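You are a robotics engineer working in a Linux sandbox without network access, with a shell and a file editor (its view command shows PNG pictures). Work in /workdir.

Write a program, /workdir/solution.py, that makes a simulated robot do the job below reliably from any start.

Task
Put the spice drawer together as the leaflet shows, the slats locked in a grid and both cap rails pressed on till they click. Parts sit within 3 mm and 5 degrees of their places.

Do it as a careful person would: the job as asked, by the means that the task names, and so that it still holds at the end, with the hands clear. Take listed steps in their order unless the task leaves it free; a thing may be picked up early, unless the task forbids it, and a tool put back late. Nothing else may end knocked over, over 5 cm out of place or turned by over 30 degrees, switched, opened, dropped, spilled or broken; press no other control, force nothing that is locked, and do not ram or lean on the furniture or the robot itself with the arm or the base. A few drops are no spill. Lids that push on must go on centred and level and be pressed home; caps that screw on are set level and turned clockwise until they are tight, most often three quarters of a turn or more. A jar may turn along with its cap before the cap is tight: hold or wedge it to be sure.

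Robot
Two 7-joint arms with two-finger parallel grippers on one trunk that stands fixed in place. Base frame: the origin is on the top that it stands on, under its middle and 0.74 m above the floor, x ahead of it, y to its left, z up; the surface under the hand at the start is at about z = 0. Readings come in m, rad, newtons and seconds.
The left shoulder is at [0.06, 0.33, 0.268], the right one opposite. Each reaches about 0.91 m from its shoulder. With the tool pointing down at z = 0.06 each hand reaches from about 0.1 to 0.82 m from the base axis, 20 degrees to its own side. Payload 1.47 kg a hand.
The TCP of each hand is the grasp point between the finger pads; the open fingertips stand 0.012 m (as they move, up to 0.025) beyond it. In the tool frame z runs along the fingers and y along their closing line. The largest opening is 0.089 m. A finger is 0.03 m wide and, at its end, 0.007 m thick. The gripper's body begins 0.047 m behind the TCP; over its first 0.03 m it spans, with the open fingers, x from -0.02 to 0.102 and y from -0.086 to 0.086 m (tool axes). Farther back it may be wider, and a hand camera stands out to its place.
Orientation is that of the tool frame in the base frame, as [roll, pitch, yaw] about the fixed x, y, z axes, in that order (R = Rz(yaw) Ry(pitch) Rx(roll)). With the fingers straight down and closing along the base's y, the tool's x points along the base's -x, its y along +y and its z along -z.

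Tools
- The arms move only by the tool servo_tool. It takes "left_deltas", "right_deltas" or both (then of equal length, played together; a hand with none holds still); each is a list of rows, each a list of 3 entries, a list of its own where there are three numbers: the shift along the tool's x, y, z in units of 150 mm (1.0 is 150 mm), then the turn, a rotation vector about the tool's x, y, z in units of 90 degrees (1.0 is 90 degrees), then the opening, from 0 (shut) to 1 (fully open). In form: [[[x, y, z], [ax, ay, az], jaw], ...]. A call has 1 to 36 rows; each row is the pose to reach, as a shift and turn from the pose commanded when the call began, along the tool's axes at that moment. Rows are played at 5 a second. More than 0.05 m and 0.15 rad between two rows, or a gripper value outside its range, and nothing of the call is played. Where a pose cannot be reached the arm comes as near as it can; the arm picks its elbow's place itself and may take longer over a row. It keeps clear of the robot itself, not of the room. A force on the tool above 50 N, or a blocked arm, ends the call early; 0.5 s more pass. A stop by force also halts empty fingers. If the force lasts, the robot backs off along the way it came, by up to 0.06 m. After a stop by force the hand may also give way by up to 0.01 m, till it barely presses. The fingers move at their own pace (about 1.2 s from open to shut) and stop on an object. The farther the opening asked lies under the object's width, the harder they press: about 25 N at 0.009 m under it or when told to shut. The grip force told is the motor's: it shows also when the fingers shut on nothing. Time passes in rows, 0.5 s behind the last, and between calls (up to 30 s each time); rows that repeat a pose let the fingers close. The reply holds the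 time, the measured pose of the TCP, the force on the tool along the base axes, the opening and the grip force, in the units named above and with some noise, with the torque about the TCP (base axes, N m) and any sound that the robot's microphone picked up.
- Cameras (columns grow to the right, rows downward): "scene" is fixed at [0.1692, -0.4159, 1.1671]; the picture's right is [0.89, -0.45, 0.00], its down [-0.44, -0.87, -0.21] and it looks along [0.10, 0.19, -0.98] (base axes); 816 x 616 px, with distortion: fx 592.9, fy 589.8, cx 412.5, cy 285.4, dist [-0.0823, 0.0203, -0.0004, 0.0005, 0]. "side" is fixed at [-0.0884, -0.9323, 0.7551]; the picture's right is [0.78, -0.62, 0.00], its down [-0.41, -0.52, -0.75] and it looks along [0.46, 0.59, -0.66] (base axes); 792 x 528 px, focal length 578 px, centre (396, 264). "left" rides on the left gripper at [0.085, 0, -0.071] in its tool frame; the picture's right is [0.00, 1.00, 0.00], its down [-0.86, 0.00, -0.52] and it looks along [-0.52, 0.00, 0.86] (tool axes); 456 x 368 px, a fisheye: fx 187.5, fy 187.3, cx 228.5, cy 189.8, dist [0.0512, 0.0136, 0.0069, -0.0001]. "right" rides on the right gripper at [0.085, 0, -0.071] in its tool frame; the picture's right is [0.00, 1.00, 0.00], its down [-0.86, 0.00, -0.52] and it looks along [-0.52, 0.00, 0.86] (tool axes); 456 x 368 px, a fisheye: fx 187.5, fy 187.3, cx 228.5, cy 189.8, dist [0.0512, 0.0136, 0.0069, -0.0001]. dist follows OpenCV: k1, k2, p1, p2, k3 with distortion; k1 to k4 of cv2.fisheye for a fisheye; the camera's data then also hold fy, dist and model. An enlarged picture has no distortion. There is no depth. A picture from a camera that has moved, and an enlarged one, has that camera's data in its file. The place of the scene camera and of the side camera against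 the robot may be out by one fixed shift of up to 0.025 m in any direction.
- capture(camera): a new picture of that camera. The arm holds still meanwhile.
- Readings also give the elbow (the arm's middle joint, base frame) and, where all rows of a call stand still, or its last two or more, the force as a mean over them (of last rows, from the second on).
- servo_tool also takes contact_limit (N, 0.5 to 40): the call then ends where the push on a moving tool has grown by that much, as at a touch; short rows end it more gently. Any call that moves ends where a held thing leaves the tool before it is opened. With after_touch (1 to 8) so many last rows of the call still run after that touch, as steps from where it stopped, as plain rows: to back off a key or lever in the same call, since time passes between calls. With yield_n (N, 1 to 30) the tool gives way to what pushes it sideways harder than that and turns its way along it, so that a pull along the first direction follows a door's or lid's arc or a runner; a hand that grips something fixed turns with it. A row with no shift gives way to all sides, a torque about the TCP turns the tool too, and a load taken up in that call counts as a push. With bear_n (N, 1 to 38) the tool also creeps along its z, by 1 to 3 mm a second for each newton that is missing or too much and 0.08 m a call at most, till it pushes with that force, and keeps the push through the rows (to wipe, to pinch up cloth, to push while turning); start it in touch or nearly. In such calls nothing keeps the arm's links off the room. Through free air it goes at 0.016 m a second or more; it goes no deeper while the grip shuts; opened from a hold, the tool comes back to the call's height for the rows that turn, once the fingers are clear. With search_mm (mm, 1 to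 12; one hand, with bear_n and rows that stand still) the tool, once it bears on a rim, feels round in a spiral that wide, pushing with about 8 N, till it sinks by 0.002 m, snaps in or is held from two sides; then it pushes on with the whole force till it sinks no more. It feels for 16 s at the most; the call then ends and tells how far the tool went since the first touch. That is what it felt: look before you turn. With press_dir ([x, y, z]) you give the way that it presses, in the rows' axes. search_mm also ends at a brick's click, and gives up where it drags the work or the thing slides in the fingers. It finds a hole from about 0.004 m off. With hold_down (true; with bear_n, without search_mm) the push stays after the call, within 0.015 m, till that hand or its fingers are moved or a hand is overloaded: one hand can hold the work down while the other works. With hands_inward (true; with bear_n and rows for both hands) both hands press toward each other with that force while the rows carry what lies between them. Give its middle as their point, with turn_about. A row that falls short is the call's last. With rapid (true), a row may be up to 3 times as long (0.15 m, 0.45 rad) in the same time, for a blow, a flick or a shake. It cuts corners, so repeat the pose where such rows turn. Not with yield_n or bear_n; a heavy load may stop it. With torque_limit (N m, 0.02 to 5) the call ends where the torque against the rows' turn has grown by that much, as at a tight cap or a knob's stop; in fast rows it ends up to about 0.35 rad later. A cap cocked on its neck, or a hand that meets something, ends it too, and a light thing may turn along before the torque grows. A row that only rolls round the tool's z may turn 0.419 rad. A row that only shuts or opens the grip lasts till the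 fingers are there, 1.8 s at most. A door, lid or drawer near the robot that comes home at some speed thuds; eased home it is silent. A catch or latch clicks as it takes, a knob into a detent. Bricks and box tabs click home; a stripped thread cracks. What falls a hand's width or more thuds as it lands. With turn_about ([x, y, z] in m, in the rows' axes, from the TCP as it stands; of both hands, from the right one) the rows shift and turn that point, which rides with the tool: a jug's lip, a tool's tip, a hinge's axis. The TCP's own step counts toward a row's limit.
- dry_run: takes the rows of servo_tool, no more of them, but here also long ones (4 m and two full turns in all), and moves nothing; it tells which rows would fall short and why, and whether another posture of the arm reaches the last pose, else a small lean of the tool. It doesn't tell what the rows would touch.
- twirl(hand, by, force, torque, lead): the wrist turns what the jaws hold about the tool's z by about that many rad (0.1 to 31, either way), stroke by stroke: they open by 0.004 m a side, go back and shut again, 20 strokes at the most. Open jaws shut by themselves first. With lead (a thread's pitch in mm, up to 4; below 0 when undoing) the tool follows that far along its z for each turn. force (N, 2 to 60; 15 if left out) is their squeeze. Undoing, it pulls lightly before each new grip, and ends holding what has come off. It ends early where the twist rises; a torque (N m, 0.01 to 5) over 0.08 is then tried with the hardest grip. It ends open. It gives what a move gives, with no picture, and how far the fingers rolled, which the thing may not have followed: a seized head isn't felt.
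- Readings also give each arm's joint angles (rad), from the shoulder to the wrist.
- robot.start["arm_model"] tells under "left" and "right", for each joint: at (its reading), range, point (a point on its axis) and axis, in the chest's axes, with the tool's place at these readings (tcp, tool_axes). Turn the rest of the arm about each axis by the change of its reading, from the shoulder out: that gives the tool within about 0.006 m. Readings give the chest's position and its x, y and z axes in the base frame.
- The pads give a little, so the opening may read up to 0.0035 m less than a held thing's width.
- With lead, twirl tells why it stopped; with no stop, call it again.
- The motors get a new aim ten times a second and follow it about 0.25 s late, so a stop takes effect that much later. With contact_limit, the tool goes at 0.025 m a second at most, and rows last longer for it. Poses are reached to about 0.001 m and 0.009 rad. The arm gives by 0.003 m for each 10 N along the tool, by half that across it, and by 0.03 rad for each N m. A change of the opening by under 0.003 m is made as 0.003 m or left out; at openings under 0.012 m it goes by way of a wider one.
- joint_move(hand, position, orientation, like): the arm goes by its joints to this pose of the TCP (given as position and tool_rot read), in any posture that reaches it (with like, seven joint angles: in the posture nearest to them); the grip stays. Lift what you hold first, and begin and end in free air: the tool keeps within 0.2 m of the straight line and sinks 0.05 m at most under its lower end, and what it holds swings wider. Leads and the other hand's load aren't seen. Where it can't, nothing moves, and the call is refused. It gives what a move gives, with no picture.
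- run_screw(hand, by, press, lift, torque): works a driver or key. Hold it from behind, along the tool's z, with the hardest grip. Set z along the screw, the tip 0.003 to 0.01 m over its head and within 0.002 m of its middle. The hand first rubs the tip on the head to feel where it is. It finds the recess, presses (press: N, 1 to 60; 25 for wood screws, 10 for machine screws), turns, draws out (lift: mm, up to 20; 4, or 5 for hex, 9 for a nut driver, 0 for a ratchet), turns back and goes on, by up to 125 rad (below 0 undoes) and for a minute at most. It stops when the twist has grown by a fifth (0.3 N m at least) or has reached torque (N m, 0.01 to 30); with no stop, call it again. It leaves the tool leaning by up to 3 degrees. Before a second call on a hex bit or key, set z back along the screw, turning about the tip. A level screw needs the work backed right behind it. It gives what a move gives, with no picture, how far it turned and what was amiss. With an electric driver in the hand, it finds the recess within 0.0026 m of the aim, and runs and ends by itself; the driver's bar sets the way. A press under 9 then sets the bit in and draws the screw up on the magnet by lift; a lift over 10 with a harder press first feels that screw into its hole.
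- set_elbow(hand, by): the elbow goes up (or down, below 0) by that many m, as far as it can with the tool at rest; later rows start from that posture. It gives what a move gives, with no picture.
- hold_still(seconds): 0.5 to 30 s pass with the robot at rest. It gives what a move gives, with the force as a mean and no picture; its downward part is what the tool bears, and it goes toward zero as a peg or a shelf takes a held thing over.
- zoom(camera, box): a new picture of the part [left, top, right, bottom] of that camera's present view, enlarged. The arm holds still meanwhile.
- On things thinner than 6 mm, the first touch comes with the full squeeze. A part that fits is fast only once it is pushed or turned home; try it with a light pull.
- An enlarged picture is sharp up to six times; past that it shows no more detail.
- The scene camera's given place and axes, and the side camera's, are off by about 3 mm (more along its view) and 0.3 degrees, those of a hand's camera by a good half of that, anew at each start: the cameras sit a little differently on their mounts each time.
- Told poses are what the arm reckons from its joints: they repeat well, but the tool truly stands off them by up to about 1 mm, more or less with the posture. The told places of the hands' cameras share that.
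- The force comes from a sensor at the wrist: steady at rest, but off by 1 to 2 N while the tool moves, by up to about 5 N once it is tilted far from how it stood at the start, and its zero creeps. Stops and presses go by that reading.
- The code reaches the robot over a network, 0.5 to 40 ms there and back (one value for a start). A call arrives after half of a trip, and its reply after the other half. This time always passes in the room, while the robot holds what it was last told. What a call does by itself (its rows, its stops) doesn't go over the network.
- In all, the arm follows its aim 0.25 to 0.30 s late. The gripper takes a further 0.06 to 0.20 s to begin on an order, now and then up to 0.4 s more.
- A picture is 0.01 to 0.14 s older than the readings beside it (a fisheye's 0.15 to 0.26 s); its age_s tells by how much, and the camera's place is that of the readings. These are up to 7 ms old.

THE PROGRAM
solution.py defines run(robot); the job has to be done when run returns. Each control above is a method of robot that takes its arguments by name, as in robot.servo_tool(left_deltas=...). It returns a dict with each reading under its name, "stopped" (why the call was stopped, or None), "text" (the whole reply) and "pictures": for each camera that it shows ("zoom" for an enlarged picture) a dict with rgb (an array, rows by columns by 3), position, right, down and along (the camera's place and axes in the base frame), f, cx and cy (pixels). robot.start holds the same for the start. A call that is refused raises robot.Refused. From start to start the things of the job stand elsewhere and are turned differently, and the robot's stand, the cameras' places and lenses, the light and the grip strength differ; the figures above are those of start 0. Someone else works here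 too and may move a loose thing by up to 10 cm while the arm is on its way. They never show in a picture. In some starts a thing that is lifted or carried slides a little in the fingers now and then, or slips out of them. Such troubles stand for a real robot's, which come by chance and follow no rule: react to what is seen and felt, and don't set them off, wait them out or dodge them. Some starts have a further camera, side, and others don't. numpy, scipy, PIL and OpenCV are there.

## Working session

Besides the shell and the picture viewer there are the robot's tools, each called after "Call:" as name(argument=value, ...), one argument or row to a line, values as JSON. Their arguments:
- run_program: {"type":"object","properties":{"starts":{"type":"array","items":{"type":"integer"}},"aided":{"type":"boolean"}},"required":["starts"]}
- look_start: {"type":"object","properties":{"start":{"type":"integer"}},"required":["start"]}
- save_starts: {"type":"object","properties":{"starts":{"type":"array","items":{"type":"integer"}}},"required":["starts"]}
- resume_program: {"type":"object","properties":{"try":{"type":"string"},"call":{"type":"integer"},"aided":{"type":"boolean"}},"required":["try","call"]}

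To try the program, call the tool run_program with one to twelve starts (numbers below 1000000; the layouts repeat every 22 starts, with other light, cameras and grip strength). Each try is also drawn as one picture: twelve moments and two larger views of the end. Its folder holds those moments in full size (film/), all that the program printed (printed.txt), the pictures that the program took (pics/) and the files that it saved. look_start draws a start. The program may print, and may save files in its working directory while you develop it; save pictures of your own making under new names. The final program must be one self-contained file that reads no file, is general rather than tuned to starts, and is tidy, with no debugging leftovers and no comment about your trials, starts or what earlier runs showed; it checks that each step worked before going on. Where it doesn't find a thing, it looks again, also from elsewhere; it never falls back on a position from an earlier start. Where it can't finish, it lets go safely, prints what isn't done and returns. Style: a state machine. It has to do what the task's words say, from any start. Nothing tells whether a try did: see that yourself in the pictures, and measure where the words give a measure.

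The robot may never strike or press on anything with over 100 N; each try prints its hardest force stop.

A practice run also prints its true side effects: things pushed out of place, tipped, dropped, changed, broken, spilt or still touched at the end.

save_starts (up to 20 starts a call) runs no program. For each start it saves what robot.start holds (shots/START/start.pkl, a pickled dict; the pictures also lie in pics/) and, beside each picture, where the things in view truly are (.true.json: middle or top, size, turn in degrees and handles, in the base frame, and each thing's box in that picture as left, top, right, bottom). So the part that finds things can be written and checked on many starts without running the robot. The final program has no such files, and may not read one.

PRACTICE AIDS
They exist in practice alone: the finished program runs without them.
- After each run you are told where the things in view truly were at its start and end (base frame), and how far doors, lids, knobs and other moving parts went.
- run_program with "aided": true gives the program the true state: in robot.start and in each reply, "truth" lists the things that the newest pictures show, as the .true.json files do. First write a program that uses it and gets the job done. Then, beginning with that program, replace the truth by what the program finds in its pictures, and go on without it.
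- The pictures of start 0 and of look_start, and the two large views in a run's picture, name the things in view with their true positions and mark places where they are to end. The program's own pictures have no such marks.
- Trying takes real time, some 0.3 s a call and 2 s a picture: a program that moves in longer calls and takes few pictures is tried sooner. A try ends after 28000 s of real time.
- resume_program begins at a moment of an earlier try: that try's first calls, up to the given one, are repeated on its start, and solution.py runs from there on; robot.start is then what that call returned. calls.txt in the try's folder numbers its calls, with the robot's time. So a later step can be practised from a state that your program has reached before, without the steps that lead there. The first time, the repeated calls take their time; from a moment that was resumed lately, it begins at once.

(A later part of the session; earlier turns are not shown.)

```bash
cd /workdir && cat src/e_arm.py src/f_grasps.py
```

```text
# ---------------------------------------------------------------- the arms

HAND_DOWN = np.diag([-1.0, 1.0, -1.0, 1.0])
REACH = (0.185, 0.78)
CLEARANCE = 0.028
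GIVE, TWIST_GIVE = 0.3 * MM, 0.03


class Dropped(Exception):
    """The held part has left the fingers."""


class Blocked(Exception):
    """A move through free air has ended before its goal."""


def hand_pose(position, yaw):
    """The tool pointing down; at yaw 0 its camera is on the side of the base's -x."""
    return pose_of(position, (0, 0, yaw)) @ HAND_DOWN


def backed(pose, length):
    """A tool's pose drawn back along its fingers."""
    return pose @ pose_of((0, 0, -length))


def line(start, goal, step):
    count = int(np.ceil(max(distance(start, goal) / step, angle_between(start, goal) / 0.13, 1)))
    return [blend(start, goal, (k + 1) / count) for k in range(count)]


class Arm:
    """One arm: its last readings, the pose it was last sent to (aim), its load and its camera."""

    def __init__(self, robot, name):
        self.robot, self.name = robot, name
        self.shoulder = np.array(robot.start["arm_model"][name]["point"][0][:2])
        self.side = np.sign(self.shoulder[1])
        self.mount, self.held, self.hold, self.clicks = np.eye(4), None, None, 0
        self.read(robot.start)
        self.aim, self.opening = self.pose, FULL_OPENING

    @property
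    def hand(self):
        return Obstacle(self.pose, hand_boxes(self.width))

    @property
    def upper_arm(self):
        return Obstacle(pose_of((*self.shoulder, 0), (0, 0, self.bearing(self.pose[:3, 3]))), UPPER_ARM)

    @property
    def home(self):
        return hand_pose((0.28, self.shoulder[1] + 0.23 * self.side, 0.33), PI)

    def read(self, reply):
        self.pose = pose_of(reply[self.name + "_position"])
        self.pose[:3, :3] = Rotation.from_euler("xyz", reply[self.name + "_tool_rot"]).as_matrix()
        self.width = reply[self.name + "_grip_width"]
        self.load = np.concatenate([reply[self.name + "_contact_force"], reply[self.name + "_torque"]])
        self.stopped = reply.get("stopped") or ""
        heard = " ".join(text for text in reply.get("text", "").splitlines() if text.startswith("heard"))
        self.clicks += ("snap" in heard) - ("pop" in heard)
        if self.held:
            self.held.pose = self.pose @ self.hold
            if self.width < 3 * MM or "left the tool" in self.stopped:
                self.held, self.aim = None, self.pose if self.stopped else self.aim
                raise Dropped

    def rows(self, path):
        steps = [step_between(self.aim, pose) for pose in path]
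        return {self.name + "_deltas": [[(step[:3] / 0.15).tolist(), (step[3:] / (PI / 2)).tolist(),
                                         float(self.opening / FULL_OPENING)] for step in steps]}

    def play(self, path, **options):
        """Goes through the poses of a path; tells whether the tool got to its end."""
        for first in range(0, len(path), 36):
            piece, start = path[first:first + 36], self.aim
            try:
                reply = self.robot.servo_tool(**self.rows(piece), **options)
            except self.robot.Refused:
                return False
            self.aim = piece[-1]
            self.read(reply)
            if "on the row's line" in reply["text"]:
                self.aim = min(line(start, piece[-1], 0.2 * MM), key=lambda pose: distance(pose, self.pose))
                return False
            if (self.stopped or angle_between(self.pose, self.aim) > 0.06
                    or distance(self.pose, self.aim) > 0.008 + 0.0004 * np.linalg.norm(self.load[:3])):
                self.aim = self.pose
                return False
        return True

    def go(self, path):
        if not self.play(path + path[-1:] * 2):
            raise Blocked

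    def glide(self, goal, step=0.025):
        self.go(line(self.aim, goal, step))

    def feel(self, goal, force):
        """Goes slowly towards a goal; tells whether it met something on the way."""
        return not self.play(line(self.aim, goal, 0.004) + [goal] * 2, contact_limit=force)

    def grip(self, opening):
        self.opening = opening
        self.play([self.aim])
        self.play([self.aim] * 3)

    def take(self, thing, hold):
        self.held, self.hold = thing, hold
        thing.pose = self.pose @ hold

    def let_go(self, opening):
        self.held = None
        self.grip(opening)

    def eased(self, load):
        """The aim, shifted level and turned about the upright as far as a load bends the arm."""
        shift = GIVE * np.where(np.abs(load[:2]) > 1, np.clip(load[:2], -6, 6), 0)
        return self.shifted(shift, TWIST_GIVE * load[5] * (abs(load[5]) > 0.08))

    def steered(self, goal, points):
        """The aim, corrected so that points that ride with the tool come to stand over their goals."""
        miss = (apply(goal, points) - apply(self.pose, points)).mean(axis=0)
        return self.shifted(0.7 * miss[:2], 0.5 * (self.pose[:3, :3] @ turn_between(self.pose, goal))[2])

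    def shifted(self, shift, twist):
        return pose_of(self.aim[:3, 3] + (*shift, 0), (0, 0, twist)) @ pose_of(-self.aim[:3, 3]) @ self.aim

    def bearing(self, position):
        offset = position[:2] - self.shoulder
        return np.arctan2(offset[1], offset[0])

    def split(self, pose):
        """A pose as the wrist's turn (0 to 2 pi, with its stops at both ends), yaw and lean."""
        _, _, z, w = Rotation.from_matrix((pose @ HAND_DOWN)[:3, :3]).as_quat()
        bearing = self.bearing(pose[:3, 3])
        wrist = (2 * np.arctan2(z, w) - bearing) % (2 * PI)
        return wrist, bearing + wrist, turn_between(hand_pose((0, 0, 0), bearing + wrist), pose)

    def may_reach(self, pose):
        """Whether a pose is within the arm's and the wrist's range, and off the other shoulder."""
        tool, camera = apply(pose, [(0, 0, 0), (0.11, 0, -0.1)])[:, :2]
        other = self.shoulder * (1, -1)
        return (REACH[0] < np.linalg.norm(tool - self.shoulder) < REACH[1]
                and np.linalg.norm(tool - other) > 0.2 and np.linalg.norm(camera - other) > 0.148
                and abs(self.split(pose)[0] - PI) < PI - 0.3)

    def kept_in_reach(self, pose):
        """The nearest pose that is well in reach, and well away from both shoulders."""
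        for shoulder, farthest in ((self.shoulder, REACH[1] - 0.1), (self.shoulder * (1, -1), np.inf)):
            offset = pose[:2, 3] - shoulder
            inside = unit(offset) * np.clip(np.linalg.norm(offset), REACH[0] + 0.05, farthest)
            pose = pose_of((*(inside - offset), 0)) @ pose
        return pose

    def sweep(self, start, goal, step=0.033):
        """A path that swings round the shoulder and turns the way the wrist allows."""
        first, last = (np.array([np.linalg.norm(pose[:2, 3] - self.shoulder), self.bearing(pose[:3, 3]),
                                 pose[2, 3], self.split(pose)[1], *self.split(pose)[2]])
                       for pose in (start, goal))
        change = last - first
        length = np.linalg.norm(change[:3] * (1, max(first[0], last[0]), 1))
        count = int(np.ceil(max(length / step, (abs(change[3]) + np.linalg.norm(change[4:])) / 0.13, 1)))
        return [hand_pose((*(self.shoulder + radius * np.array([np.cos(bearing), np.sin(bearing)])), z), yaw)
                @ pose_of(turn=lean)
                for radius, bearing, z, yaw, *lean in np.linspace(first, last, count + 1)[1:]]

    def gaps(self, path, solid):
        """How far, up to the clearance that is wanted, the hand and its load keep off a solid."""
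        load = [(np.eye(4), hand_boxes(max(self.opening, self.width)))]
        load += [(self.hold, self.held.shape.boxes)] if self.held else []
        return np.array([min(CLEARANCE, Solid(*[(pose @ at, boxes) for at, boxes in load]).gap(solid))
                         for pose in path])

    def can_reach(self, poses):
        """Whether the arm can go through these poses in turn, by a dry run."""
        path = [step for start, goal in zip([self.aim] + poses, poses)
                for step in self.sweep(start, goal)[::-6][::-1]]
        try:
            return "every row is in reach" in self.robot.dry_run(**self.rows(path[-36:]))["text"]
        except self.robot.Refused:
            return False

    def straighten(self):
        """Brings the elbow back over the line from the shoulder to the tool."""
        bearing, wrist = self.bearing(self.aim[:3, 3]), self.split(self.aim)[0]
        like = np.array([-self.side * bearing, -0.4, 0, 2.2, 0, 1.2, self.side * (wrist - PI)])
        try:
            self.read(self.robot.joint_move(
                hand=self.name, position=self.aim[:3, 3].tolist(), like=like.tolist(),
                orientation=Rotation.from_matrix(self.aim[:3, :3]).as_euler("xyz").tolist()))
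        except self.robot.Refused:
            return
        if self.stopped:
            self.aim = self.pose

    def look(self, points, margin=0.012):
        """An enlarged picture that holds the points, as far as the camera sees them."""
        local = apply(inverse(self.pose @ CAMERA), points)
        off_axis = np.arctan2(np.linalg.norm(local[:, :2], axis=1), local[:, 2])
        lens = self.robot.start["pictures"][self.name]
        radius = off_axis * np.polyval([*lens["dist"][::-1], 1], np.minimum(off_axis, 1.2) ** 2)
        pixels = (lens["cx"], lens["cy"]) + lens["f"] * radius[:, None] * unit(local[:, :2])
        size = np.array(lens["rgb"].shape[1::-1])
        pixels = np.clip(pixels, (0.14 * size[0], 0), (0.86 * size[0], 0.8 * size[1]))
        pad = lens["f"] * margin / np.linalg.norm(local, axis=1).min()
        low, high = pixels.min(axis=0) - pad, pixels.max(axis=0) + pad
        half = np.clip((high - low) / 2, 38, size / 2)
        middle = np.clip((low + high) / 2, half, size - half)
        window = np.concatenate([middle - half, middle + half]).astype(int)
        return View(self.robot.zoom(camera=self.name, box=window.tolist())["pictures"]["zoom"], self)


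# ---------------------------------------------------------------- grasps

class Grasp(NamedTuple):
    """The tool's pose in a part's axes. quarter counts right angles round the part's length from
    the grasp that comes from its top; along is the distance from its middle."""
    pose: np.ndarray
    width: float
    opening: float
    quarter: int
    along: float
    cost: float

    def clears(self, pose, solid):
        """Whether the hand keeps off a solid, open and shut, when the part is at this pose."""
        tool = pose @ self.pose
        return (Solid((backed(tool, 2 * MM), hand_boxes(self.opening))).gap(solid) > 2 * MM
                and Solid((tool, hand_boxes(self.width))).gap(solid) > 0.7 * MM)


@cache
def grasps_of(shape, quarter):
    """The grasps of a shape from one side, the best first."""
    turn, solid, grasps = pose_of(turn=(quarter * PI / 2, 0, 0)), Solid((np.eye(4), shape.boxes)), []
    for handle in shape.handles:
        low, high = np.sort(apply(inverse(turn), handle), axis=0)
        width, reach = high[1] - low[1], max(high[0] - 14 * MM, 0)
        bites = [bite * MM for bite in (26, 19, 14, 11.5, 8, 4.7) if bite * MM < high[2] - low[2] + 0.008]
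        for yaw, along, (shallow, bite) in itertools.product(
                (0, PI), np.arange(-(reach // 0.005), reach // 0.005 + 1) * 0.005, enumerate(bites[:4])):
            position = along, (low[1] + high[1]) / 2, high[2] - bite + tip_reach(width)
            pose = turn @ hand_pose(position, yaw)
            if Solid((pose, hand_boxes(width + 4 * MM))).gap(solid) < 1.5 * MM:
                continue
            off = abs(along * np.cos(yaw + PI) - shape.lead) if quarter == 0 else abs(abs(along) - shape.aside) / 2
            grasps += [Grasp(pose, width, min(width + spare * MM, FULL_OPENING), quarter, along,
                             off / 0.02 + 0.6 * shallow + 0.5 * narrow)
                       for narrow, spare in enumerate((24, 12, 6)) if width + 6 * MM < FULL_OPENING]
    return sorted(grasps, key=lambda grasp: grasp.cost)
```

```bash
cd /workdir && sed -n 1,330p src/g_job.py
```

```text
# ---------------------------------------------------------------- the job

class Step(NamedTuple):
    """A step of the leaflet. seat is the part's place in the frame's axes, x away from the robot;
    entrance is how high over that place the part first meets what takes it."""
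    name: str
    shape: Shape
    seat: np.ndarray
    entrance: float


def step_of(name, shape, place, yaw, meets):
    return Step(name, shape, pose_of(np.array(place) * MM, (0, 0, yaw)), (meets - place[2]) * MM)


STEPS = ([step_of("the back panel", BACK, (PANEL_AT, 0, FLOOR_TOP), PI / 2, WALL_TOP),
          step_of("the front", FRONT, (-PANEL_AT, 0, FLOOR_TOP), -PI / 2, WALL_TOP)]
         + [step_of(f"the {side} short slat", SHORT, (0, y, FLOOR_TOP), 0, PANEL_TOP)
            for side, y in zip(("right", "middle", "left"), SHORT_AT)]
         + [step_of(f"the {side} long slat", LONG, (x, 0, FLOOR_TOP), PI / 2, WALL_TOP)
            for side, x in zip(("far", "near"), LONG_AT)]
         + [step_of(f"the {side} cap rail", RAIL, (0, y, RAIL_FOOT), 0, WALL_TOP)
            for side, y in (("right", -WALL_AT), ("left", WALL_AT))])
KIT = [LEAFLET, FRONT, BACK, LONG, LONG, RAIL, RAIL, SHORT, SHORT, SHORT, BATTEN, BATTEN]

HOVER = 0.03
STAND_OFF = 0.06
OFF_MIDDLE = 0.051
NUDGES = ((0, 0), (0.8, 0), (0, 1.3), (0, -1.3), (1.5, 0), (-0.9, 0), (0.8, 2), (0.8, -2))
VISITS = 12
SEATED = np.array([0.004, 0.003])
MEETING = np.array([0.34, 0.0, 0.27])
HANDS_APART = 0.012


class State(Enum):
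    SURVEY = auto()
    CALIBRATE = auto()
    IDENTIFY = auto()
    CHOOSE = auto()
    LOCATE = auto()
    SEARCH = auto()
    PICK = auto()
    RESTAGE = auto()
    HAND_OVER = auto()
    ALIGN = auto()
    INSERT = auto()
    PRESS = auto()
    VERIFY = auto()
    RECOVER = auto()
    INSPECT = auto()
    FINISH = auto()


def core_corners(thing):
    return apply(thing.pose, list(itertools.product(*thing.shape.core.T)))


def ends_of(shape):
    """The two ends of a part's foot, in its axes."""
    return np.array([(x, 0, 0) for x in shape.core[:, 0]])


def flips_of(shape):
    """The turns that leave a part as it was."""
    return [np.eye(4)] + [pose_of(turn=(0, 0, PI))] * (shape not in (BACK, FRONT))


class Bench:
    """What is known of the things on the table, and the moves and looks among them."""

    def __init__(self, robot):
        self.arms = [Arm(robot, name) for name in ("left", "right")]
        self.frame, self.fixtures, self.parts, self.fitted = None, [], [], {}

    def things(self, *left_out):
        return [thing for thing in [self.frame] + self.fixtures + self.parts
                if thing and thing not in left_out]

    def room(self, left_out, *limbs):
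        """The solid that hands and their loads keep off: the things, the table, the arms' feet."""
        return solid_of([*self.things(left_out), *limbs], (np.eye(4), TABLE),
                        *[(pose_of((*arm.shoulder, 0)), PILLAR) for arm in self.arms])

    def partner(self, arm):
        return self.arms[arm is self.arms[0]]

    def nearest_arms(self, position):
        return sorted(self.arms, key=lambda arm: np.linalg.norm(position[:2] - arm.shoulder))

    def move(self, arm, goal):
        """Up, across at the least height that is clear, and down to the goal; the way across
        bows outwards where it would pass near the other arm."""
        partner, height = self.partner(arm), max(arm.aim[2, 3], goal[2, 3])
        start = raised(arm.aim, height - arm.aim[2, 3])
        across = [start] + arm.sweep(start, raised(goal, height - goal[2, 3]))
        bowed = [pose_of((min(0.07, 0.005 * len(across)) * np.sin(share), 0, 0)) @ pose
                 for share, pose in zip(np.linspace(0, PI, len(across)), across)]
        across = max(across, bowed, key=lambda path: arm.gaps(path, solid_of([partner.upper_arm])).mean())
        room, best = self.room(arm.held, partner.hand), None
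        for rise in np.arange(0, 0.25, 0.02):
            path = [raised(pose, rise) for pose in across]
            gap = arm.gaps(path, room).min()
            if best is None or gap > best[0] + MM:
                best = gap, line(arm.aim, path[0], 0.02) + path + path[-1:] + line(path[-1], goal, 0.025)
            if gap == CLEARANCE:
                break
        arm.go(best[1])

    def park(self, arm):
        if distance(arm.aim, arm.home) > 0.01:
            self.move(arm, arm.home)
            arm.straighten()

    def views_from(self, arm, poses, points):
        self.park(self.partner(arm))
        views = []
        for pose in poses:
            try:
                self.move(arm, arm.kept_in_reach(pose))
            except Blocked:
                if np.linalg.norm(arm.load[:3]) > 10 or "force" in arm.stopped:
                    raise
            views.append(arm.look(points))
        return views

    def ring(self, arm, middle, height, radius, count=4):
        """Views of the surroundings of a point from all sides."""
        wrists = np.linspace(0.25, 1.75, count)[::1 if arm.split(arm.aim)[0] < PI else -1] * PI
        poses = [hand_pose((*middle[:2], height + 0.03 * (k % 2)), arm.bearing(middle) + wrist)
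                 for k, wrist in enumerate(wrists)]
        points = [(middle[0] + radius * np.cos(turn), middle[1] + radius * np.sin(turn), 0.05)
                  for turn in np.arange(8) * PI / 4]
        return self.views_from(arm, poses, points)

    def tour(self, height=0.33):
        """Views of the whole table: each hand goes over its half in a zigzag."""
        views = []
        for arm in sorted(self.arms, key=lambda arm: distance(arm.aim, arm.home)):
            self.park(arm)
        for arm in self.arms:
            outer, middle = WORKSPACE[int(arm.side > 0), 1] - 0.12 * arm.side, WORKSPACE[:, 1].mean()
            for k, y in enumerate(np.linspace(outer, middle, 7)):
                pose = hand_pose((0.27 + 0.18 * (k % 2), y, height), arm.side * PI / 2)
                points = [(x, y + side * arm.side, 0.03) for x in (0.12, 0.58) for side in (-0.24, 0.2)]
                views += self.views_from(arm, [pose], points)
        return views

    def place_frame(self, pose):
        """Sets the frame on the table, facing the robot; the fitted parts go with it."""
        self.frame.pose = pose_of((*pose[:2, 3], 0), (0, 0, heading(pose) + PI * (pose[0, 0] < 0)))
        for part, place in self.fitted.items():
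            part.pose = self.frame.pose @ place

    def refit_frame(self, views):
        """Measures the frame anew; tells whether the views show it near its last place."""
        for spread in (spread_of((1.5, 1.5, 0.02), (1e-4, 1e-4, 0.006)),
                       spread_of((8, 8, 0.02), (1e-4, 1e-4, 0.04))):
            fit = Fit(self.frame, views, self.things(self.frame), spread)
            if fit.support > 0.45:
                self.place_frame(fit.pose)
                return True
        return False

    def add(self, things):
        """Takes in things that were found; a part that stands just over the table is in a rack."""
        for thing in things:
            (self.parts if thing.shape in (*RACKS, RAIL) else self.fixtures).append(thing)
            if thing.shape in RACKS and thing.pose[2, 2] > 0.99 and abs(thing.pose[2, 3] - 0.005) < 0.0025:
                self.fixtures.append(Thing(RACKS[thing.shape], thing.pose))

    def missing(self):
        shapes = list(KIT)
        for thing in self.things():
            if thing.shape in shapes:
                shapes.remove(thing.shape)
        return shapes


class Job(Bench):
    """The state machine: each state is a method that returns the next state."""

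    def __init__(self, robot):
        super().__init__(robot)
        self.steps, self.views, self.visits = list(STEPS), [], Counter()
        self.arm = self.part = self.grasp = self.flip = None
        self.source, self.spoilt, self.caught, self.away = [], [], 0, 1

    def run(self):
        state = State.SURVEY
        while state is not State.FINISH:
            self.visits[state] += 1
            if self.visits[state] > VISITS:
                break
            try:
                state = getattr(self, state.name.lower())()
            except Dropped:
                state = State.SEARCH
            except Blocked:
                state = State.RECOVER
        self.finish()

    @property
    def step(self):
        return self.steps[0]

    @property
    def clicked(self):
        """Whether more clicks have been heard than the rails fitted so far account for."""
        return sum(arm.clicks for arm in self.arms) > sum(part.shape is RAIL for part in self.fitted)

    def target(self, flip):
        """Where the step's part belongs; a short slat follows the panels' play in their grooves."""
        seat = self.step.seat
        if self.step.shape is SHORT:
            back, front = (place[1, 3] for place in list(self.fitted.values())[:2])
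            seat = (pose_of((0, (back + front) / 2, 0)) @ seat
                    @ pose_of(turn=(0, 0, (back - front) / (2 * PANEL_AT * MM))))
        return self.frame.pose @ seat @ flip

    # ---- finding the kit

    def survey(self):
        self.views = self.tour(0.33 + 0.03 * (self.visits[State.SURVEY] - 1))
        if self.frame:
            return State.IDENTIFY
        for self.frame in find([FRAME], self.views, []):
            return State.CALIBRATE
        return State.SURVEY if self.visits[State.SURVEY] < 3 else State.FINISH

    def calibrate(self):
        views = [view for arm in self.arms[::-1] for view in self.ring(arm, self.frame.middle, 0.22, 0.18)]
        calibrate(self.frame, views, self.things(self.frame))
        self.place_frame(self.frame.pose)
        return State.IDENTIFY

    def identify(self):
        shapes = [shape for shape in self.missing() if shape is not BATTEN]
        self.add(find(shapes, self.views, self.things(), np.eye(4) if self.visits[State.SURVEY] > 2 else None))
        self.add(find([BATTEN] * self.missing().count(BATTEN), self.views, self.things()))
        complete = all(shape in (LEAFLET, BATTEN) for shape in self.missing())
        return State.CHOOSE if complete or self.visits[State.SURVEY] > 2 else State.SURVEY

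    # ---- taking a part

    def choose(self):
        if not self.steps:
            return State.INSPECT
        self.visits.clear()
        self.spoilt, self.caught = [], 0
        loose = [part for part in self.parts if part.shape is self.step.shape and part not in self.fitted]
        self.part = min(loose, key=lambda part: distance(part.pose, self.frame.pose @ self.step.seat),
                        default=None)
        self.source = [self.part.pose] if self.part else []
        return State.LOCATE if self.part else State.SEARCH

    def seat_flip(self, arm, grasp):
        """The way round in which this grasp can bring the part to its seat, if there is one."""
        if grasp.quarter or abs(grasp.along) > OFF_MIDDLE:
            return None
        room, wrist = self.room(self.part), arm.split(self.part.pose @ grasp.pose)[0]
        flips = [flip for flip in flips_of(self.part.shape) if arm.may_reach(self.target(flip) @ grasp.pose)
                 and grasp.clears(self.target(flip), room)]
        return min(flips, key=lambda flip: abs(arm.split(self.target(flip) @ grasp.pose)[0] - wrist),
                   default=None)

    def plan(self):
        """Chooses the arm and the grasp for the part as it lies; tells whether there are any."""
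        part, room, options = self.part, self.room(self.part), []
        for quarter in range(4):
            slant = (part.pose @ pose_of(turn=(quarter * PI / 2, 0, 0)))[2, 2]
            for rank, arm in enumerate(self.nearest_arms(part.middle) if slant > 0.55 else ()):
                for grasp in grasps_of(part.shape, quarter):
                    outwards = (part.pose @ grasp.pose)[0, 0] > 0
                    options.append((grasp.cost + 3 * rank + 6 * (1 - slant) + 2 * (quarter > 0)
                                    + 0.3 * (not outwards), arm, grasp))
        trials = 0
        for _, arm, grasp in sorted(options, key=lambda option: option[0]):
            tool = part.pose @ grasp.pose
            if (not arm.may_reach(tool) or any(distance(tool, old) < 0.015 for old in self.spoilt)
                    or not grasp.clears(part.pose, room)):
                continue
            flip = self.seat_flip(arm, grasp)
            if flip is None and not (grasp.quarter or part.shape is RAIL):
                continue
            self.park(self.partner(arm))
            seat = [] if flip is None else [raised(self.target(flip) @ grasp.pose, height)
                                            for height in (self.step.entrance + HOVER, 0)]
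            if arm.can_reach([backed(tool, STAND_OFF), tool] + seat):
                self.arm, self.grasp, self.flip = arm, grasp, flip
                return True
            trials += 1
            if trials > 30:
                break
        return False

    def locate(self):
        if not self.plan():
            return State.SEARCH if self.visits[State.SEARCH] < 2 else State.FINISH
        arm, part, expected = self.arm, self.part, self.part.pose
        arm.opening = self.grasp.opening
        self.move(arm, backed(part.pose @ self.grasp.pose, STAND_OFF))
        fit = Fit(part, [arm.look(core_corners(part))], self.things(part),
                  self.spread_as_it_lies(part))
        if not fit.good:
            return State.SEARCH
        part.pose = fit.pose
        moved = np.linalg.norm(apply(expected, ends_of(part.shape)) - apply(part.pose, ends_of(part.shape)), axis=1)
        return State.PICK if moved.max() < 0.004 else State.LOCATE

    def spread_as_it_lies(self, part):
        """The doubt in a resting part's pose: it is mostly level, along the table."""
        upright = np.abs(part.pose[2, :3])
        return spread_of(2.5 - 1.8 * upright, 0.003 + 0.012 * upright)

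    def search(self):
        lost, shape, tries = self.part, self.step.shape, self.visits[State.SEARCH]
        if lost in self.parts:
            self.parts.remove(lost)
        for arm in self.arms:
            arm.let_go(FULL_OPENING)
            arm.glide(raised(arm.aim, max(0, 0.24 - arm.aim[2, 3])))
        if lost and tries % 3:
            views = self.ring(self.nearest_arms(lost.middle)[0], lost.middle, 0.22 + 0.03 * (tries % 3), 0.22, 7)
        else:
            views = self.tour()
        self.refit_frame(views)
        seat = self.target(np.eye(4))
```

```bash
cd /workdir && sed -n 330,610p src/g_job.py; cat tail_dev.py tail_drop.py; cat t13.py; cat dev.py
```

```text
        seat = self.target(np.eye(4))
        for self.part in find([shape], views, self.things(), lost.pose if lost else seat, [seat] + self.source):
            self.parts.append(self.part)
            return State.VERIFY if self.misfit(self.part, self.step.seat).max() < 0.005 else State.LOCATE
        return State.SEARCH if tries < 6 else State.FINISH

    def close_on(self, arm, grasp):
        """Goes in from the stand-off and shuts the fingers; tells whether they hold the part."""
        part, goal = self.part, self.part.pose @ grasp.pose
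        arm.glide(backed(goal, 0.032), 0.015)
        if arm.feel(goal, 5):
            if distance(arm.pose, goal) > 0.003:
                return False
            arm.glide(backed(arm.aim, 1.2 * MM))
        rest = arm.load
        arm.grip(0)
        if abs(arm.width - grasp.width) > 0.003:
            arm.grip(grasp.opening)
            return False
        off = step_between(goal, arm.pose) * (1, 0, 1, 0, 1, 0)
        arm.take(part, inverse(grasp.pose @ pose_of(off[:3], off[3:])))
        arm.glide(arm.eased(arm.load - rest))
        return True

    def pick(self):
        arm, grasp = self.arm, self.grasp
        if not self.close_on(arm, grasp):
            self.spoilt += [self.part.pose @ grasp.pose] * (self.visits[State.PICK] > 1)
            arm.glide(backed(arm.aim, STAND_OFF), 0.015)
            return State.SEARCH
        rest = arm.load
        arm.glide(raised(arm.aim, 0.03), 0.008)
        self.note(0, arm.load - rest)
        return self.after_grasp()

    def after_grasp(self):
        if self.grasp.quarter:
            return State.HAND_OVER
        return State.RESTAGE if self.flip is None else State.ALIGN

    def free_place(self):
        """The tool's nearest pose that sets the held part on the table with the most room round it."""
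        arm, others, best = self.arm, solid_of(self.things(self.part)), (-np.inf, self.arm.aim)
        shape, upright = self.part.shape, hand_pose((*arm.aim[:2, 3], 0), arm.split(arm.aim)[1])
        depth = apply(upright @ arm.hold, shape.corners)[:, 2].min()
        for shift in sorted(itertools.product(np.arange(-0.4, 0.41, 0.01), repeat=2), key=np.linalg.norm):
            tool = pose_of((*shift, -depth)) @ upright
            if (best[0] < 0.032 and within_reach(apply(tool @ arm.hold, ends_of(shape)), 0.06).all()
                    and arm.may_reach(tool) and distance(tool, arm.kept_in_reach(tool)) < MM):
                best = max(best, (Solid((tool @ arm.hold, shape.boxes)).gap(others), tool), key=lambda b: b[0])
        return raised(best[1], 0.025 if best[0] > 0.005 else 0.12)

    def put_down(self):
        arm = self.arm
        with suppress(Blocked):
            self.move(arm, self.free_place())
        arm.feel(raised(arm.aim, -0.3), 4)
        arm.let_go(min(self.grasp.width + 0.012, FULL_OPENING))
        arm.glide(raised(arm.aim, STAND_OFF), 0.015)

    def restage(self):
        self.put_down()
        return State.LOCATE

    def meetings(self):
        """The ways to pass the held part on, a right angle nearer to its top: each is the pose of
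        the hand that gives, the other hand's grasp and the way round to the seat."""
        giver, taker = self.arm, self.partner(self.arm)
        grasps = [grasp for quarter in ((0,) if self.grasp.quarter % 2 else (1, 3))
                  for grasp in grasps_of(self.part.shape, quarter)]
        for grasp, yaw in itertools.product(sorted(grasps, key=lambda grasp: grasp.cost), (PI, 0)):
            offered = pose_of(turn=(-giver.side * PI / 4, 0, 0)) @ hand_pose((0, 0, 0), yaw)
            taken = offered @ giver.hold @ grasp.pose
            hands = [Solid((pose, hand_boxes(width)), (pose, finger_boxes(width + 0.024)))
                     for pose, width in ((offered, giver.width), (taken, grasp.width))]
            if taken[2, 2] < -0.5 and hands[0].gap(hands[1]) > HANDS_APART:
                flip = self.seat_flip(taker, grasp)
                if grasp.quarter or flip is not None:
                    yield pose_of(MEETING - taken[:3, 3] / 2) @ offered, grasp, flip

    def hand_over(self):
        giver, taker, part = self.arm, self.partner(self.arm), self.part
        self.park(taker)
        for offered, grasp, flip in itertools.islice(self.meetings(), 12):
            if giver.can_reach([offered]):
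                self.move(giver, offered)
                tool = part.pose @ grasp.pose
                if taker.can_reach([backed(tool, STAND_OFF), tool]):
                    break
        else:
            return State.RESTAGE
        taker.opening = grasp.opening
        self.move(taker, backed(tool, STAND_OFF))
        fit = Fit(part, [taker.look(core_corners(part))], [giver.hand], spread_of(3, 0.02))
        if fit.good:
            giver.take(part, inverse(giver.pose) @ fit.pose)
        if not self.close_on(taker, grasp):
            taker.glide(backed(taker.aim, STAND_OFF), 0.015)
            return State.HAND_OVER
        self.arm, self.grasp, self.flip = taker, grasp, flip
        giver.let_go(min(giver.width + 0.024, FULL_OPENING))
        giver.glide(backed(giver.aim, STAND_OFF), 0.012)
        self.park(giver)
        self.move(taker, hand_pose(taker.aim[:3, 3], taker.split(taker.aim)[1]))
        taker.straighten()
        return self.after_grasp()

    # ---- fitting it

    def hover(self, inwards=0.0):
        """The tool's pose that holds the part over its seat, or drawn in by a share from there."""
        target = self.target(self.flip)
        shift = inwards * (self.frame.pose - target)[:2, 3]
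        return pose_of((*shift, self.step.entrance + HOVER)) @ target @ inverse(self.arm.hold)

    def measure_hold(self, view):
        """Finds how the part sits in the fingers: as it was taken, else tipped, else slid along."""
        arm, part = self.arm, self.part
        doubts = (((0.7 + self.caught, 0.7, 4), 0.015), ((1.5, 1.5, 8), 0.08), ((10, 1, 3), 0.015))
        for stage, (shift, tip) in enumerate(doubts):
            fit = Fit(part, [view], self.things(part), spread_of(shift, (0.004, tip, 0.004)),
                      pivot=inverse(arm.hold)[:3, 3])
            if fit.support > 0.55 and (fit.good or stage < 2):
                arm.take(part, inverse(arm.pose) @ fit.pose)
                if fit.good or stage == self.caught == 0:
                    return

    def align(self):
        arm, part, hover = self.arm, self.part, self.hover(0.2)
        self.move(arm, hover)
        edge = apply(arm.pose, [(x, 0, 0) for x in (0.02, 0.12)])
        views = [arm.look(edge), arm.look(core_corners(self.frame))]
        if not self.refit_frame(views):
            views = self.ring(arm, self.frame.middle, 0.3, 0.24)
            for frame in find([FRAME], views, self.things(self.frame, *self.fitted)):
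                self.place_frame(frame.pose)
            return State.ALIGN
        self.measure_hold(views[0])
        near = distance(hover, self.hover(0.2)) < 0.01 and angle_between(hover, self.hover()) < 0.04
        return State.INSERT if near or self.visits[State.ALIGN] % 3 == 0 else State.ALIGN

    def note(self, *anything):
        pass

    def lower(self):
        """Lowers the part towards its seat, steering it through the air and then giving way to
        the grooves. Tells how high over the seat it came to rest, and the load that stopped it."""
        arm, part, entrance = self.arm, self.part, self.step.entrance
        along, across = NUDGES[self.caught % len(NUDGES)]
        goal = self.target(self.flip) @ pose_of((self.away * along * MM, across * MM, 0)) @ inverse(arm.hold)
        ends, stalls = apply(arm.hold, ends_of(part.shape)), 0
        arm.glide(raised(goal, entrance + HOVER), 0.01)
        rest, load, height = arm.load, np.zeros(6), entrance + HOVER
        while height > -0.008 and stalls < 3:
            aside = np.linalg.norm(load[:2]) > 2.5
            drop = 0.002 if aside else 0.007 if height > entrance - 0.012 else 0.01
            aim = arm.steered(goal, ends) if height > entrance + 0.002 else arm.eased(load)
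            met = arm.feel(raised(aim, -drop), 8 + 3 * stalls)
            load, height = arm.load - rest, arm.pose[2, 3] - goal[2, 3]
            self.note(height, load, met, (apply(arm.pose, ends) - apply(goal, ends))[:, :2].ravel() * 1000)
            borne = met or load[2] > 3 or abs(load[3:] @ part.pose[:3, 1]) > 0.25
            if borne and not 0.005 < height < entrance - 0.0045:
                break
            stalls += met or load[2] > 8
        return height, load

    def insert(self):
        arm, part = self.arm, self.part
        height, load = self.lower()
        if height > min(0.012, self.step.entrance - 0.0045):
            tipping = load[3:] @ part.pose[:3, 1]
            self.caught += 1
            self.away = np.sign(tipping) if abs(tipping) > 0.1 else self.away
            return State.ALIGN
        arm.glide(raised(arm.eased(load), GIVE * max(0, load[2])))
        arm.let_go(self.grasp.width + 0.014)
        arm.glide(backed(arm.aim, 0.04), 0.012)
        part.pose = self.target(self.flip)
        return State.PRESS if part.shape is RAIL else State.VERIFY

    def press(self):
        arm, part = self.arm, self.part
        top, force = part.shape.core.mean(axis=0), 34 if part.shape is RAIL else 12
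        top[2] = part.shape.core[1, 2] + tip_reach(0)
        yaw = arm.split(arm.aim)[1]
        arm.grip(0)
        for along in (0, 0.07, -0.07) if part.shape is RAIL else (0,):
            touch = hand_pose(apply(part.pose, top + (along, 0, 0)), yaw)
            self.move(arm, raised(touch, 0.025))
            rest = arm.load
            arm.glide(raised(touch, 0.01))
            arm.feel(raised(arm.aim, -0.04), 5)
            for _ in range(10):
                if self.clicked or arm.load[2] - rest[2] > force:
                    break
                deeper = raised(arm.eased(arm.load - rest), -0.002)
                arm.play([deeper] * 3)
                self.note(arm.pose[2, 3] - touch[2, 3], arm.load - rest, arm.clicks)
            arm.glide(raised(arm.pose, 0.02), 0.01)
            if self.clicked:
                break
        return State.VERIFY

    def misfit(self, part, seat):
        """How far a part's ends are from their places: along the table, and in height."""
        ends = ends_of(part.shape) + (0, 0, 0.02)
        miss = min((apply(part.pose, ends) - apply(self.frame.pose @ seat @ flip, ends)
                    for flip in flips_of(part.shape)), key=np.linalg.norm)
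        return np.array([np.linalg.norm(miss[:, :2], axis=1).max(), np.abs(miss[:, 2]).max()])

    def measure(self, part, views):
        """Measures a part in or near its seat; tells whether the views show it."""
        fit = Fit(part, views, self.things(part), spread_of((1.5, 1.2, 3), (0.01, 0.015, 0.006)))
        if fit.support > 0.5:
            part.pose = fit.pose
        return fit.support > 0.5

    def verify(self):
        arm, part = self.arm, self.part
        arm.opening = FULL_OPENING
        above = hand_pose((*part.middle[:2], 0.21), arm.split(arm.aim)[1])
        views = self.views_from(arm, [above @ pose_of((0, aside, 0)) for aside in (-0.07, 0.07)],
                                core_corners(part))
        if part.shape is not RAIL:
            self.refit_frame(views)
        if not self.measure(part, views) and not self.clicked:
            return State.SEARCH
        aside, high = self.misfit(part, self.step.seat) > SEATED
        self.note(0, self.misfit(part, self.step.seat) * 1000)
        if not self.clicked:
            if (high or part.shape is RAIL) and not aside and self.visits[State.PRESS] < 2:
                return State.PRESS
            if aside or high:
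                return State.LOCATE
        self.fitted[part] = inverse(self.frame.pose) @ part.pose
        self.steps.pop(0)
        arm.straighten()
        return State.CHOOSE

    def recover(self):
        for arm in self.arms:
            if distance(arm.aim, arm.home) > 0.01:
                arm.play(line(arm.aim, raised(arm.aim, np.clip(0.3 - arm.aim[2, 3], 0, 0.04)), 0.01))
                arm.straighten()
        if not self.steps:
            return State.FINISH
        if self.part is None:
            return State.SURVEY
        if not (self.arm and self.arm.held):
            return State.SEARCH
        return self.after_grasp() if self.visits[State.RECOVER] % 3 else State.RESTAGE

    def inspect(self):
        views = self.ring(self.arm, self.frame.middle, 0.24, 0.18)
        for step, part in zip(STEPS, self.fitted):
            if self.measure(part, views) and (self.misfit(part, step.seat) > SEATED + MM).any():
                self.steps.append(step)
            self.note(0, self.misfit(part, step.seat) * 1000)
        return State.FINISH

    def finish(self):
        for arm in self.arms:
            with suppress(Blocked, Dropped):
                if arm.held:
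                    self.put_down()
        for arm in self.arms:
            with suppress(Blocked):
                self.park(arm)
        print("Not done: " + ", ".join(step.name for step in self.steps) if self.steps
              else "The drawer is assembled.")


def run(robot):
    Job(robot).run()


# ================= development hooks
import pickle, time
_LOG = open('log.txt', 'w'); _VIEWS = []; _T0 = time.process_time(); _CTX = {'state': '', 't': 0}
np.set_printoptions(precision=4, suppress=True, linewidth=170)
def _show(p): return '(%.1f %.1f %.1f | %.2f %.2f %.2f)' % (*(p[:3, 3] * 1000), *Rotation.from_matrix(p[:3, :3]).as_euler('xyz', degrees=True))
def _log(*a): print(*a, file=_LOG, flush=True)
def _pack(things): return [(t.shape.name, t.pose, t.shape.boxes) for t in things if t.shape]
_look = Arm.look
def _look2(self, *a, **k):
    v = _look(self, *a, **k); v.n = len(_VIEWS); j = _CTX['job']
    _VIEWS.append(dict(tag=_CTX['state'], arm=self.name, told=v.told, focal=v.focal, centre=v.centre, rgb=v.image.astype(np.uint8), gripper=v.gripper, mount=self.mount, things=_pack(j.things()), truth=_CTX.get('truth'), held=self.held and (self.held.shape.name, self.hold)))
    if _CTX.get('truth') and j.part and _CTX['state'] not in ('survey', 'calibrate'):
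        t = min(_CTX['truth'], key=lambda t: np.linalg.norm(t['centre'] - j.part.middle))
        _log('    truth', t['name'], t['centre'], t['yaw'], t['tilt'], t['foot_top_z'], 'believed', j.part.middle)
    return v
Arm.look = _look2
_read = Arm.read
def _read2(self, reply):
    _CTX['t'] = reply.get('time_s', 0)
    x = [l for l in reply.get('text', '').splitlines() if not l.startswith(('left', 'right', 'chest', 'time', 'stops so far', 'head pan')) and 'as much as was asked' not in l and 'picture' not in l]
    if x and _CTX['state']: _log('    !', self.name, ' / '.join(x)[:300])
    _read(self, reply)
Arm.read = _read2
_can = Arm.can_reach
def _can2(self, poses):
    r = _can(self, poses)
    if not r: _log('    no reach', self.name, [_show(p) for p in poses])
    return r
Arm.can_reach = _can2
_fit = Fit.__init__
def _fit2(self, thing, views, others, spread, *a, **k):
    _fit(self, thing, views, others, spread, *a, **k)
    if _CTX['state'] != 'calibrate':
        pv = pose_of(k.get('pivot', thing.shape.middle))
        _log('    fit', thing.shape.name, 'v%d-%d' % (views[0].n, views[-1].n), _show(self.pose), 'step', np.round(step_between(thing.pose @ pv, self.pose @ pv) * 1000, 1), 'sup %.2f end %.2f n %d ev %.0f' % (self.support, self.end_support, self.seen, self.evidence))
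Fit.__init__ = _fit2
def _note(self, *a):
    if not isinstance(a[0], Fit): _log('     ', '%.1f' % (a[0] * 1000), *[np.round(x, 1 if len(x) == 4 else 2) if isinstance(x, np.ndarray) else x for x in a[1:]])
Job.note = _note
_STATES, _RESUME = [], None
def _state_of(j, state):
    T = j.things()
    if j.part is not None and j.part not in T: T = T + [j.part]
    return dict(state=state, things=_pack(T), fitted=[(T.index(p), x) for p, x in j.fitted.items()], done=9 - len(j.steps), part=j.part and T.index(j.part), source=j.source,
                arm=j.arm and j.arms.index(j.arm), grasp=j.grasp and tuple(j.grasp), flip=j.flip,
                arms=[dict(mount=a.mount, held=bool(a.held), hold=a.hold, clicks=a.clicks, opening=a.opening) for a in j.arms])
def _resumed(j):
    S, j.survey = _RESUME, _survey.__get__(j)
    shapes = [FRAME, *KIT, *RACKS.values()]
    T = [Thing(next(s for s in shapes if s.name == n and (n != 'rack' or np.allclose(s.boxes, b))), p) for n, p, b in S['things']]
    j.frame, j.parts = T[0], [t for t in T[1:] if t.shape in (*RACKS, RAIL)]
    j.fixtures = [t for t in T[1:] if t not in j.parts]
    j.fitted, j.steps, j.part = {T[i]: x for i, x in S['fitted']}, STEPS[S['done']:], S['part'] and T[S['part']]
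    j.source, j.flip, j.grasp = S['source'], S['flip'], S['grasp'] and Grasp(*S['grasp'])
    j.arm = None if S['arm'] is None else j.arms[S['arm']]
    for a, s in zip(j.arms, S['arms']):
        a.mount, a.hold, a.clicks, a.opening, a.held = s['mount'], s['hold'], s['clicks'], s['opening'], j.part if s['held'] else None
    return State[S['state']]
def _wrap(name):
    f = getattr(Job, name)
    def g(self):
        _CTX['state'] = name; _CTX['job'] = self; _CTX.setdefault('seq', []).append(name)
        _STATES.append(_state_of(self, name.upper()))
        _log('%s [%s] call %d t=%.0f cpu=%.0f' % (name.upper(), self.steps[0].name if self.steps else '', _CTX['calls'], _CTX['t'], time.process_time() - _T0))
        try: return f(self)
        except (Dropped, Blocked) as e:
            _log('    **', type(e).__name__, [_show(a.pose) for a in self.arms]); _CTX['seq'].append(type(e).__name__.upper()); raise
        finally:
            if name == 'calibrate': _log('    mounts', [_show(a.mount) for a in self.arms], _show(self.frame.pose))
            if name in ('pick', 'hand_over') and self.grasp: _log('    grasp', self.arm.name, 'q', self.grasp.quarter, 'along %.0f open %.0f w %.1f' % (self.grasp.along * 1000, self.grasp.opening * 1000, self.arm.width * 1000), _show(self.grasp.pose))
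    setattr(Job, name, g)
for _s in State: _wrap(_s.name.lower())
_run, _survey = run, Job.survey
Job.survey = lambda j: _resumed(j) if _RESUME else _survey(j)
_choose = Job.choose
Job.choose = lambda j: State.FINISH if _RESUME and 9 - len(j.steps) >= _RESUME['done'] + _CTX.get('more', 1) else _choose(j)
class _Robot:
    def __init__(s, r): s._r = r
    def __getattr__(s, k):
        f = getattr(s._r, k)
        if k in ('start', 'Refused'): return f
        def g(**kw):
            _CTX['calls'] += 1
            try: r = f(**kw)
            except s._r.Refused as e:
                _log('    refused', k, str(e)[:200]); raise
            if k == 'dry_run' and 'every row is in reach' not in r['text']: _log('    dry:', r['text'][:400].replace('\n', ' / '))
            if r.get('truth'): _CTX['truth'] = r['truth']
            return r
        return g
def run(robot):
    _CTX['calls'] = 0
    if _RESUME:
        robot.start['pictures'] = {n: robot.capture(camera=n)['pictures'][n] for n in ('left', 'right')}
        _CTX['calls'] = _RESUME['call'] + 2
    try: _run(_Robot(robot))
    finally:
        pickle.dump(_VIEWS, open('data.pkl', 'wb')); pickle.dump(_STATES, open('states.pkl', 'wb'))
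        c = Counter(_CTX['seq']); base = dict(survey=1, calibrate=1, identify=1, choose=10, locate=9, pick=9, align=9, insert=9, verify=9, press=2, inspect=1, finish=1)
        print('extra', {k: v - base.get(k, 0) for k, v in c.items() if v != base.get(k, 0)}, 't=%.0f cpu=%.0f' % (_CTX['t'], time.process_time() - _T0))


# ================= forced drops (development only)
_move = Bench.move
_DROPPED = set()
def _move2(self, arm, goal):
    if not (_CTX['state'] == 'align' and arm.held and self.step.name not in _DROPPED and self.step.shape in DROP_SHAPES):
        return _move(self, arm, goal)
    _DROPPED.add(self.step.name)
    rng = _CTX.setdefault('rng', np.random.default_rng(SEED + int(arm.robot.start['pictures']['left']['rgb'].sum())))
    def go(path):
        del arm.go
        cut = int(rng.integers(1, (len(path) if rng.random() < 0.5 else min(7, len(path))) + 1))
        arm.go(path[:cut]); _log('    FORCED DROP', cut, len(path), _show(arm.held.pose))
        arm.held, arm.opening = None, arm.width + 0.012
        arm.play(path[cut:cut + 3] + [path[min(cut + 2, len(path) - 1)]] * 4)
        raise Dropped
    arm.go = go
    _move(self, arm, goal)
Bench.move = _move2
from dev import *
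r=Run('runs/'+sys.argv[1]); k0=int(sys.argv[2]); vs=[r.view(k) for k in range(k0,k0+7)]; T=r.things(k0)
sk=[Sketch(v,T) for v in vs]; t=time.time(); lines=lines_in_space(sk,True); print(len(lines),time.time()-t)
free=distinct([e for e,n,k in lines][:600]); print(len(free))
for e in free[:30]:
    w=e[1]-e[0]; print(np.round(e.mean(0)*1000), 'len %.0f yaw %.0f rise %.0f'%(np.linalg.norm(w)*1000,np.degrees(np.arctan2(w[1],w[0]))%180,np.degrees(np.arcsin(unit(w)[2]))))
ims=[]
for s in sk[:6]:
    im=draw(s.view,[],s=2)
    for seg,f in zip(s.view.segments,s.free): cv2.line(im,tuple(((seg[0]+.5)*2).astype(int)),tuple(((seg[1]+.5)*2).astype(int)),(0,255,0) if f else (0,0,255),1)
    ims.append(im[:760])
put(ims,3); im=cv2.imread('v/a.png'); cv2.imwrite('v/a.png',cv2.resize(im,None,fx=0.7,fy=0.7,interpolation=cv2.INTER_AREA))
"""dev harness: loads src/*.py into this module"""
import glob, pickle, sys, time, json, os
exec(compile(''.join(open(f).read() for f in sorted(glob.glob('/workdir/src/*.py'))), '/workdir/_all.py', 'exec'))
open('/workdir/_all.py','w').write(''.join(open(f).read() for f in sorted(glob.glob('/workdir/src/*.py'))))
from view import tile
np.set_printoptions(precision=4, suppress=True, linewidth=170)
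class FakeArm:
    def __init__(s, name): s.name=name; s.mount=np.eye(4)
def mkview(d, arms):
    v=View.__new__(View); v.arm=arms[d['arm']]; v.told=d['told']; v.focal=d['focal']; v.centre=d['centre']; v.rgb=d['rgb']
    v.image=d['rgb'].astype(np.float32); v.size=np.array(v.image.shape[1::-1]); v.gripper=d['gripper']; v.tag=d.get('tag'); return v
def loadviews(path):
    arms={n:FakeArm(n) for n in ('left','right')}
    return [mkview(d,arms) for d in pickle.load(open(path,'rb'))], arms
def draw(v, things, others=(), s=2, gain=1.4, label='', crop=None):
    im=v.image[:,:,::-1]
    im=(255*(im/255.)**(1/gain)).astype(np.uint8)
    im=cv2.resize(im,None,fx=s,fy=s,interpolation=cv2.INTER_CUBIC)
    cols=[(0,255,0),(255,255,0),(0,0,255),(255,0,255),(0,255,255),(255,128,0)]
    for k,t in enumerate(things):
        idx=v.visible(t,[o for o in list(things)+list(others) if o is not t])
        px=(v.project(apply(t.pose,t.shape.points[idx]))[0]+0.5)*s-0.5
        for p in px: cv2.circle(im,(int(p[0]*16),int(p[1]*16)),10,cols[k%6],-1,cv2.LINE_AA,4)
    cv2.putText(im,label,(2,14),0,0.5,(0,255,0),1)
    if crop is not None: im=im[crop[1]*s:crop[3]*s,crop[0]*s:crop[2]*s]
    return im
def upright(x,y,z,yaw): return pose_of((x,y,z),(0,0,np.radians(yaw)))
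def true_things(start):
    T={}
    for f in glob.glob(f'/workdir/shots/{start%22}/pics/*.true.json'):
        j=json.load(open(f)); j=j if isinstance(j,list) else j.get('things')
        for t in j: T[(t['name'],tuple(t['centre']))]=t
    return list(T.values())
def thing_from_truth(t):
    n=t['name']; c=np.array(t['centre']); yaw=t['yaw']
    sh={'drawer frame':FRAME,'drawer back panel':BACK,'spice drawer front':FRONT,'short divider slat':SHORT,'long divider slat':LONG,'cap rail':RAIL}.get(n)
    if sh is None: return None
    return sh,c,yaw
def show(p): return '(%.1f %.1f %.1f | %.2f %.2f %.2f)'%(*(p[:3,3]*1000),*Rotation.from_matrix(p[:3,:3]).as_euler('xyz',degrees=True))
def scene_of(start):
    out=[]
    for t in true_things(start):
        r=thing_from_truth(t)
        if r is None: continue
        sh,c,yaw=r
        if sh in (FRAME,RAIL): yaw+=90
        p=upright(*c,yaw)@pose_of(-sh.middle)
        out.append(Thing(sh,p))
    out+= [Thing(BATTEN,upright(0.33,0.229,0,0)),Thing(BATTEN,upright(0.33,-0.590,0,0))]
    out+=[Thing(RACKS[t.shape],t.pose) for t in out if t.shape in RACKS and t.pose[2,3]>0.003]
    return out
SHAPES={s.name:s for s in (FRAME,BACK,FRONT,SHORT,LONG,RAIL,BATTEN,LEAFLET)}
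class Run:
    """views of a run with the things and mounts as they were believed"""
        s.d=pickle.load(open(path+'/data.pkl','rb')); s.arms={n:FakeArm(n) for n in ('left','right')}
        for d in s.d: s.arms[d['arm']].mount=d['mount']
    def view(s,k): v=mkview(s.d[k],s.arms); v.n=k; return v
    def things(s,k):
        out=[]
        for name,pose,boxes in s.d[k]['things']:
            sh=SHAPES.get(name) or next(r for r in RACKS.values() if np.allclose(r.boxes,boxes))
            out.append(Thing(sh,pose))
        return out
    def tags(s,tag): return [k for k,d in enumerate(s.d) if d['tag']==tag]
def put(ims, cols=2, path='v/a.png'):
    h=max(i.shape[0] for i in ims); w=max(i.shape[1] for i in ims); rows=-(-len(ims)//cols)
    out=np.zeros((rows*h,cols*w,3),np.uint8)
    for k,i in enumerate(ims): out[k//cols*h:k//cols*h+i.shape[0],k%cols*w:k%cols*w+i.shape[1]]=i
    cv2.imwrite(path,out)
```

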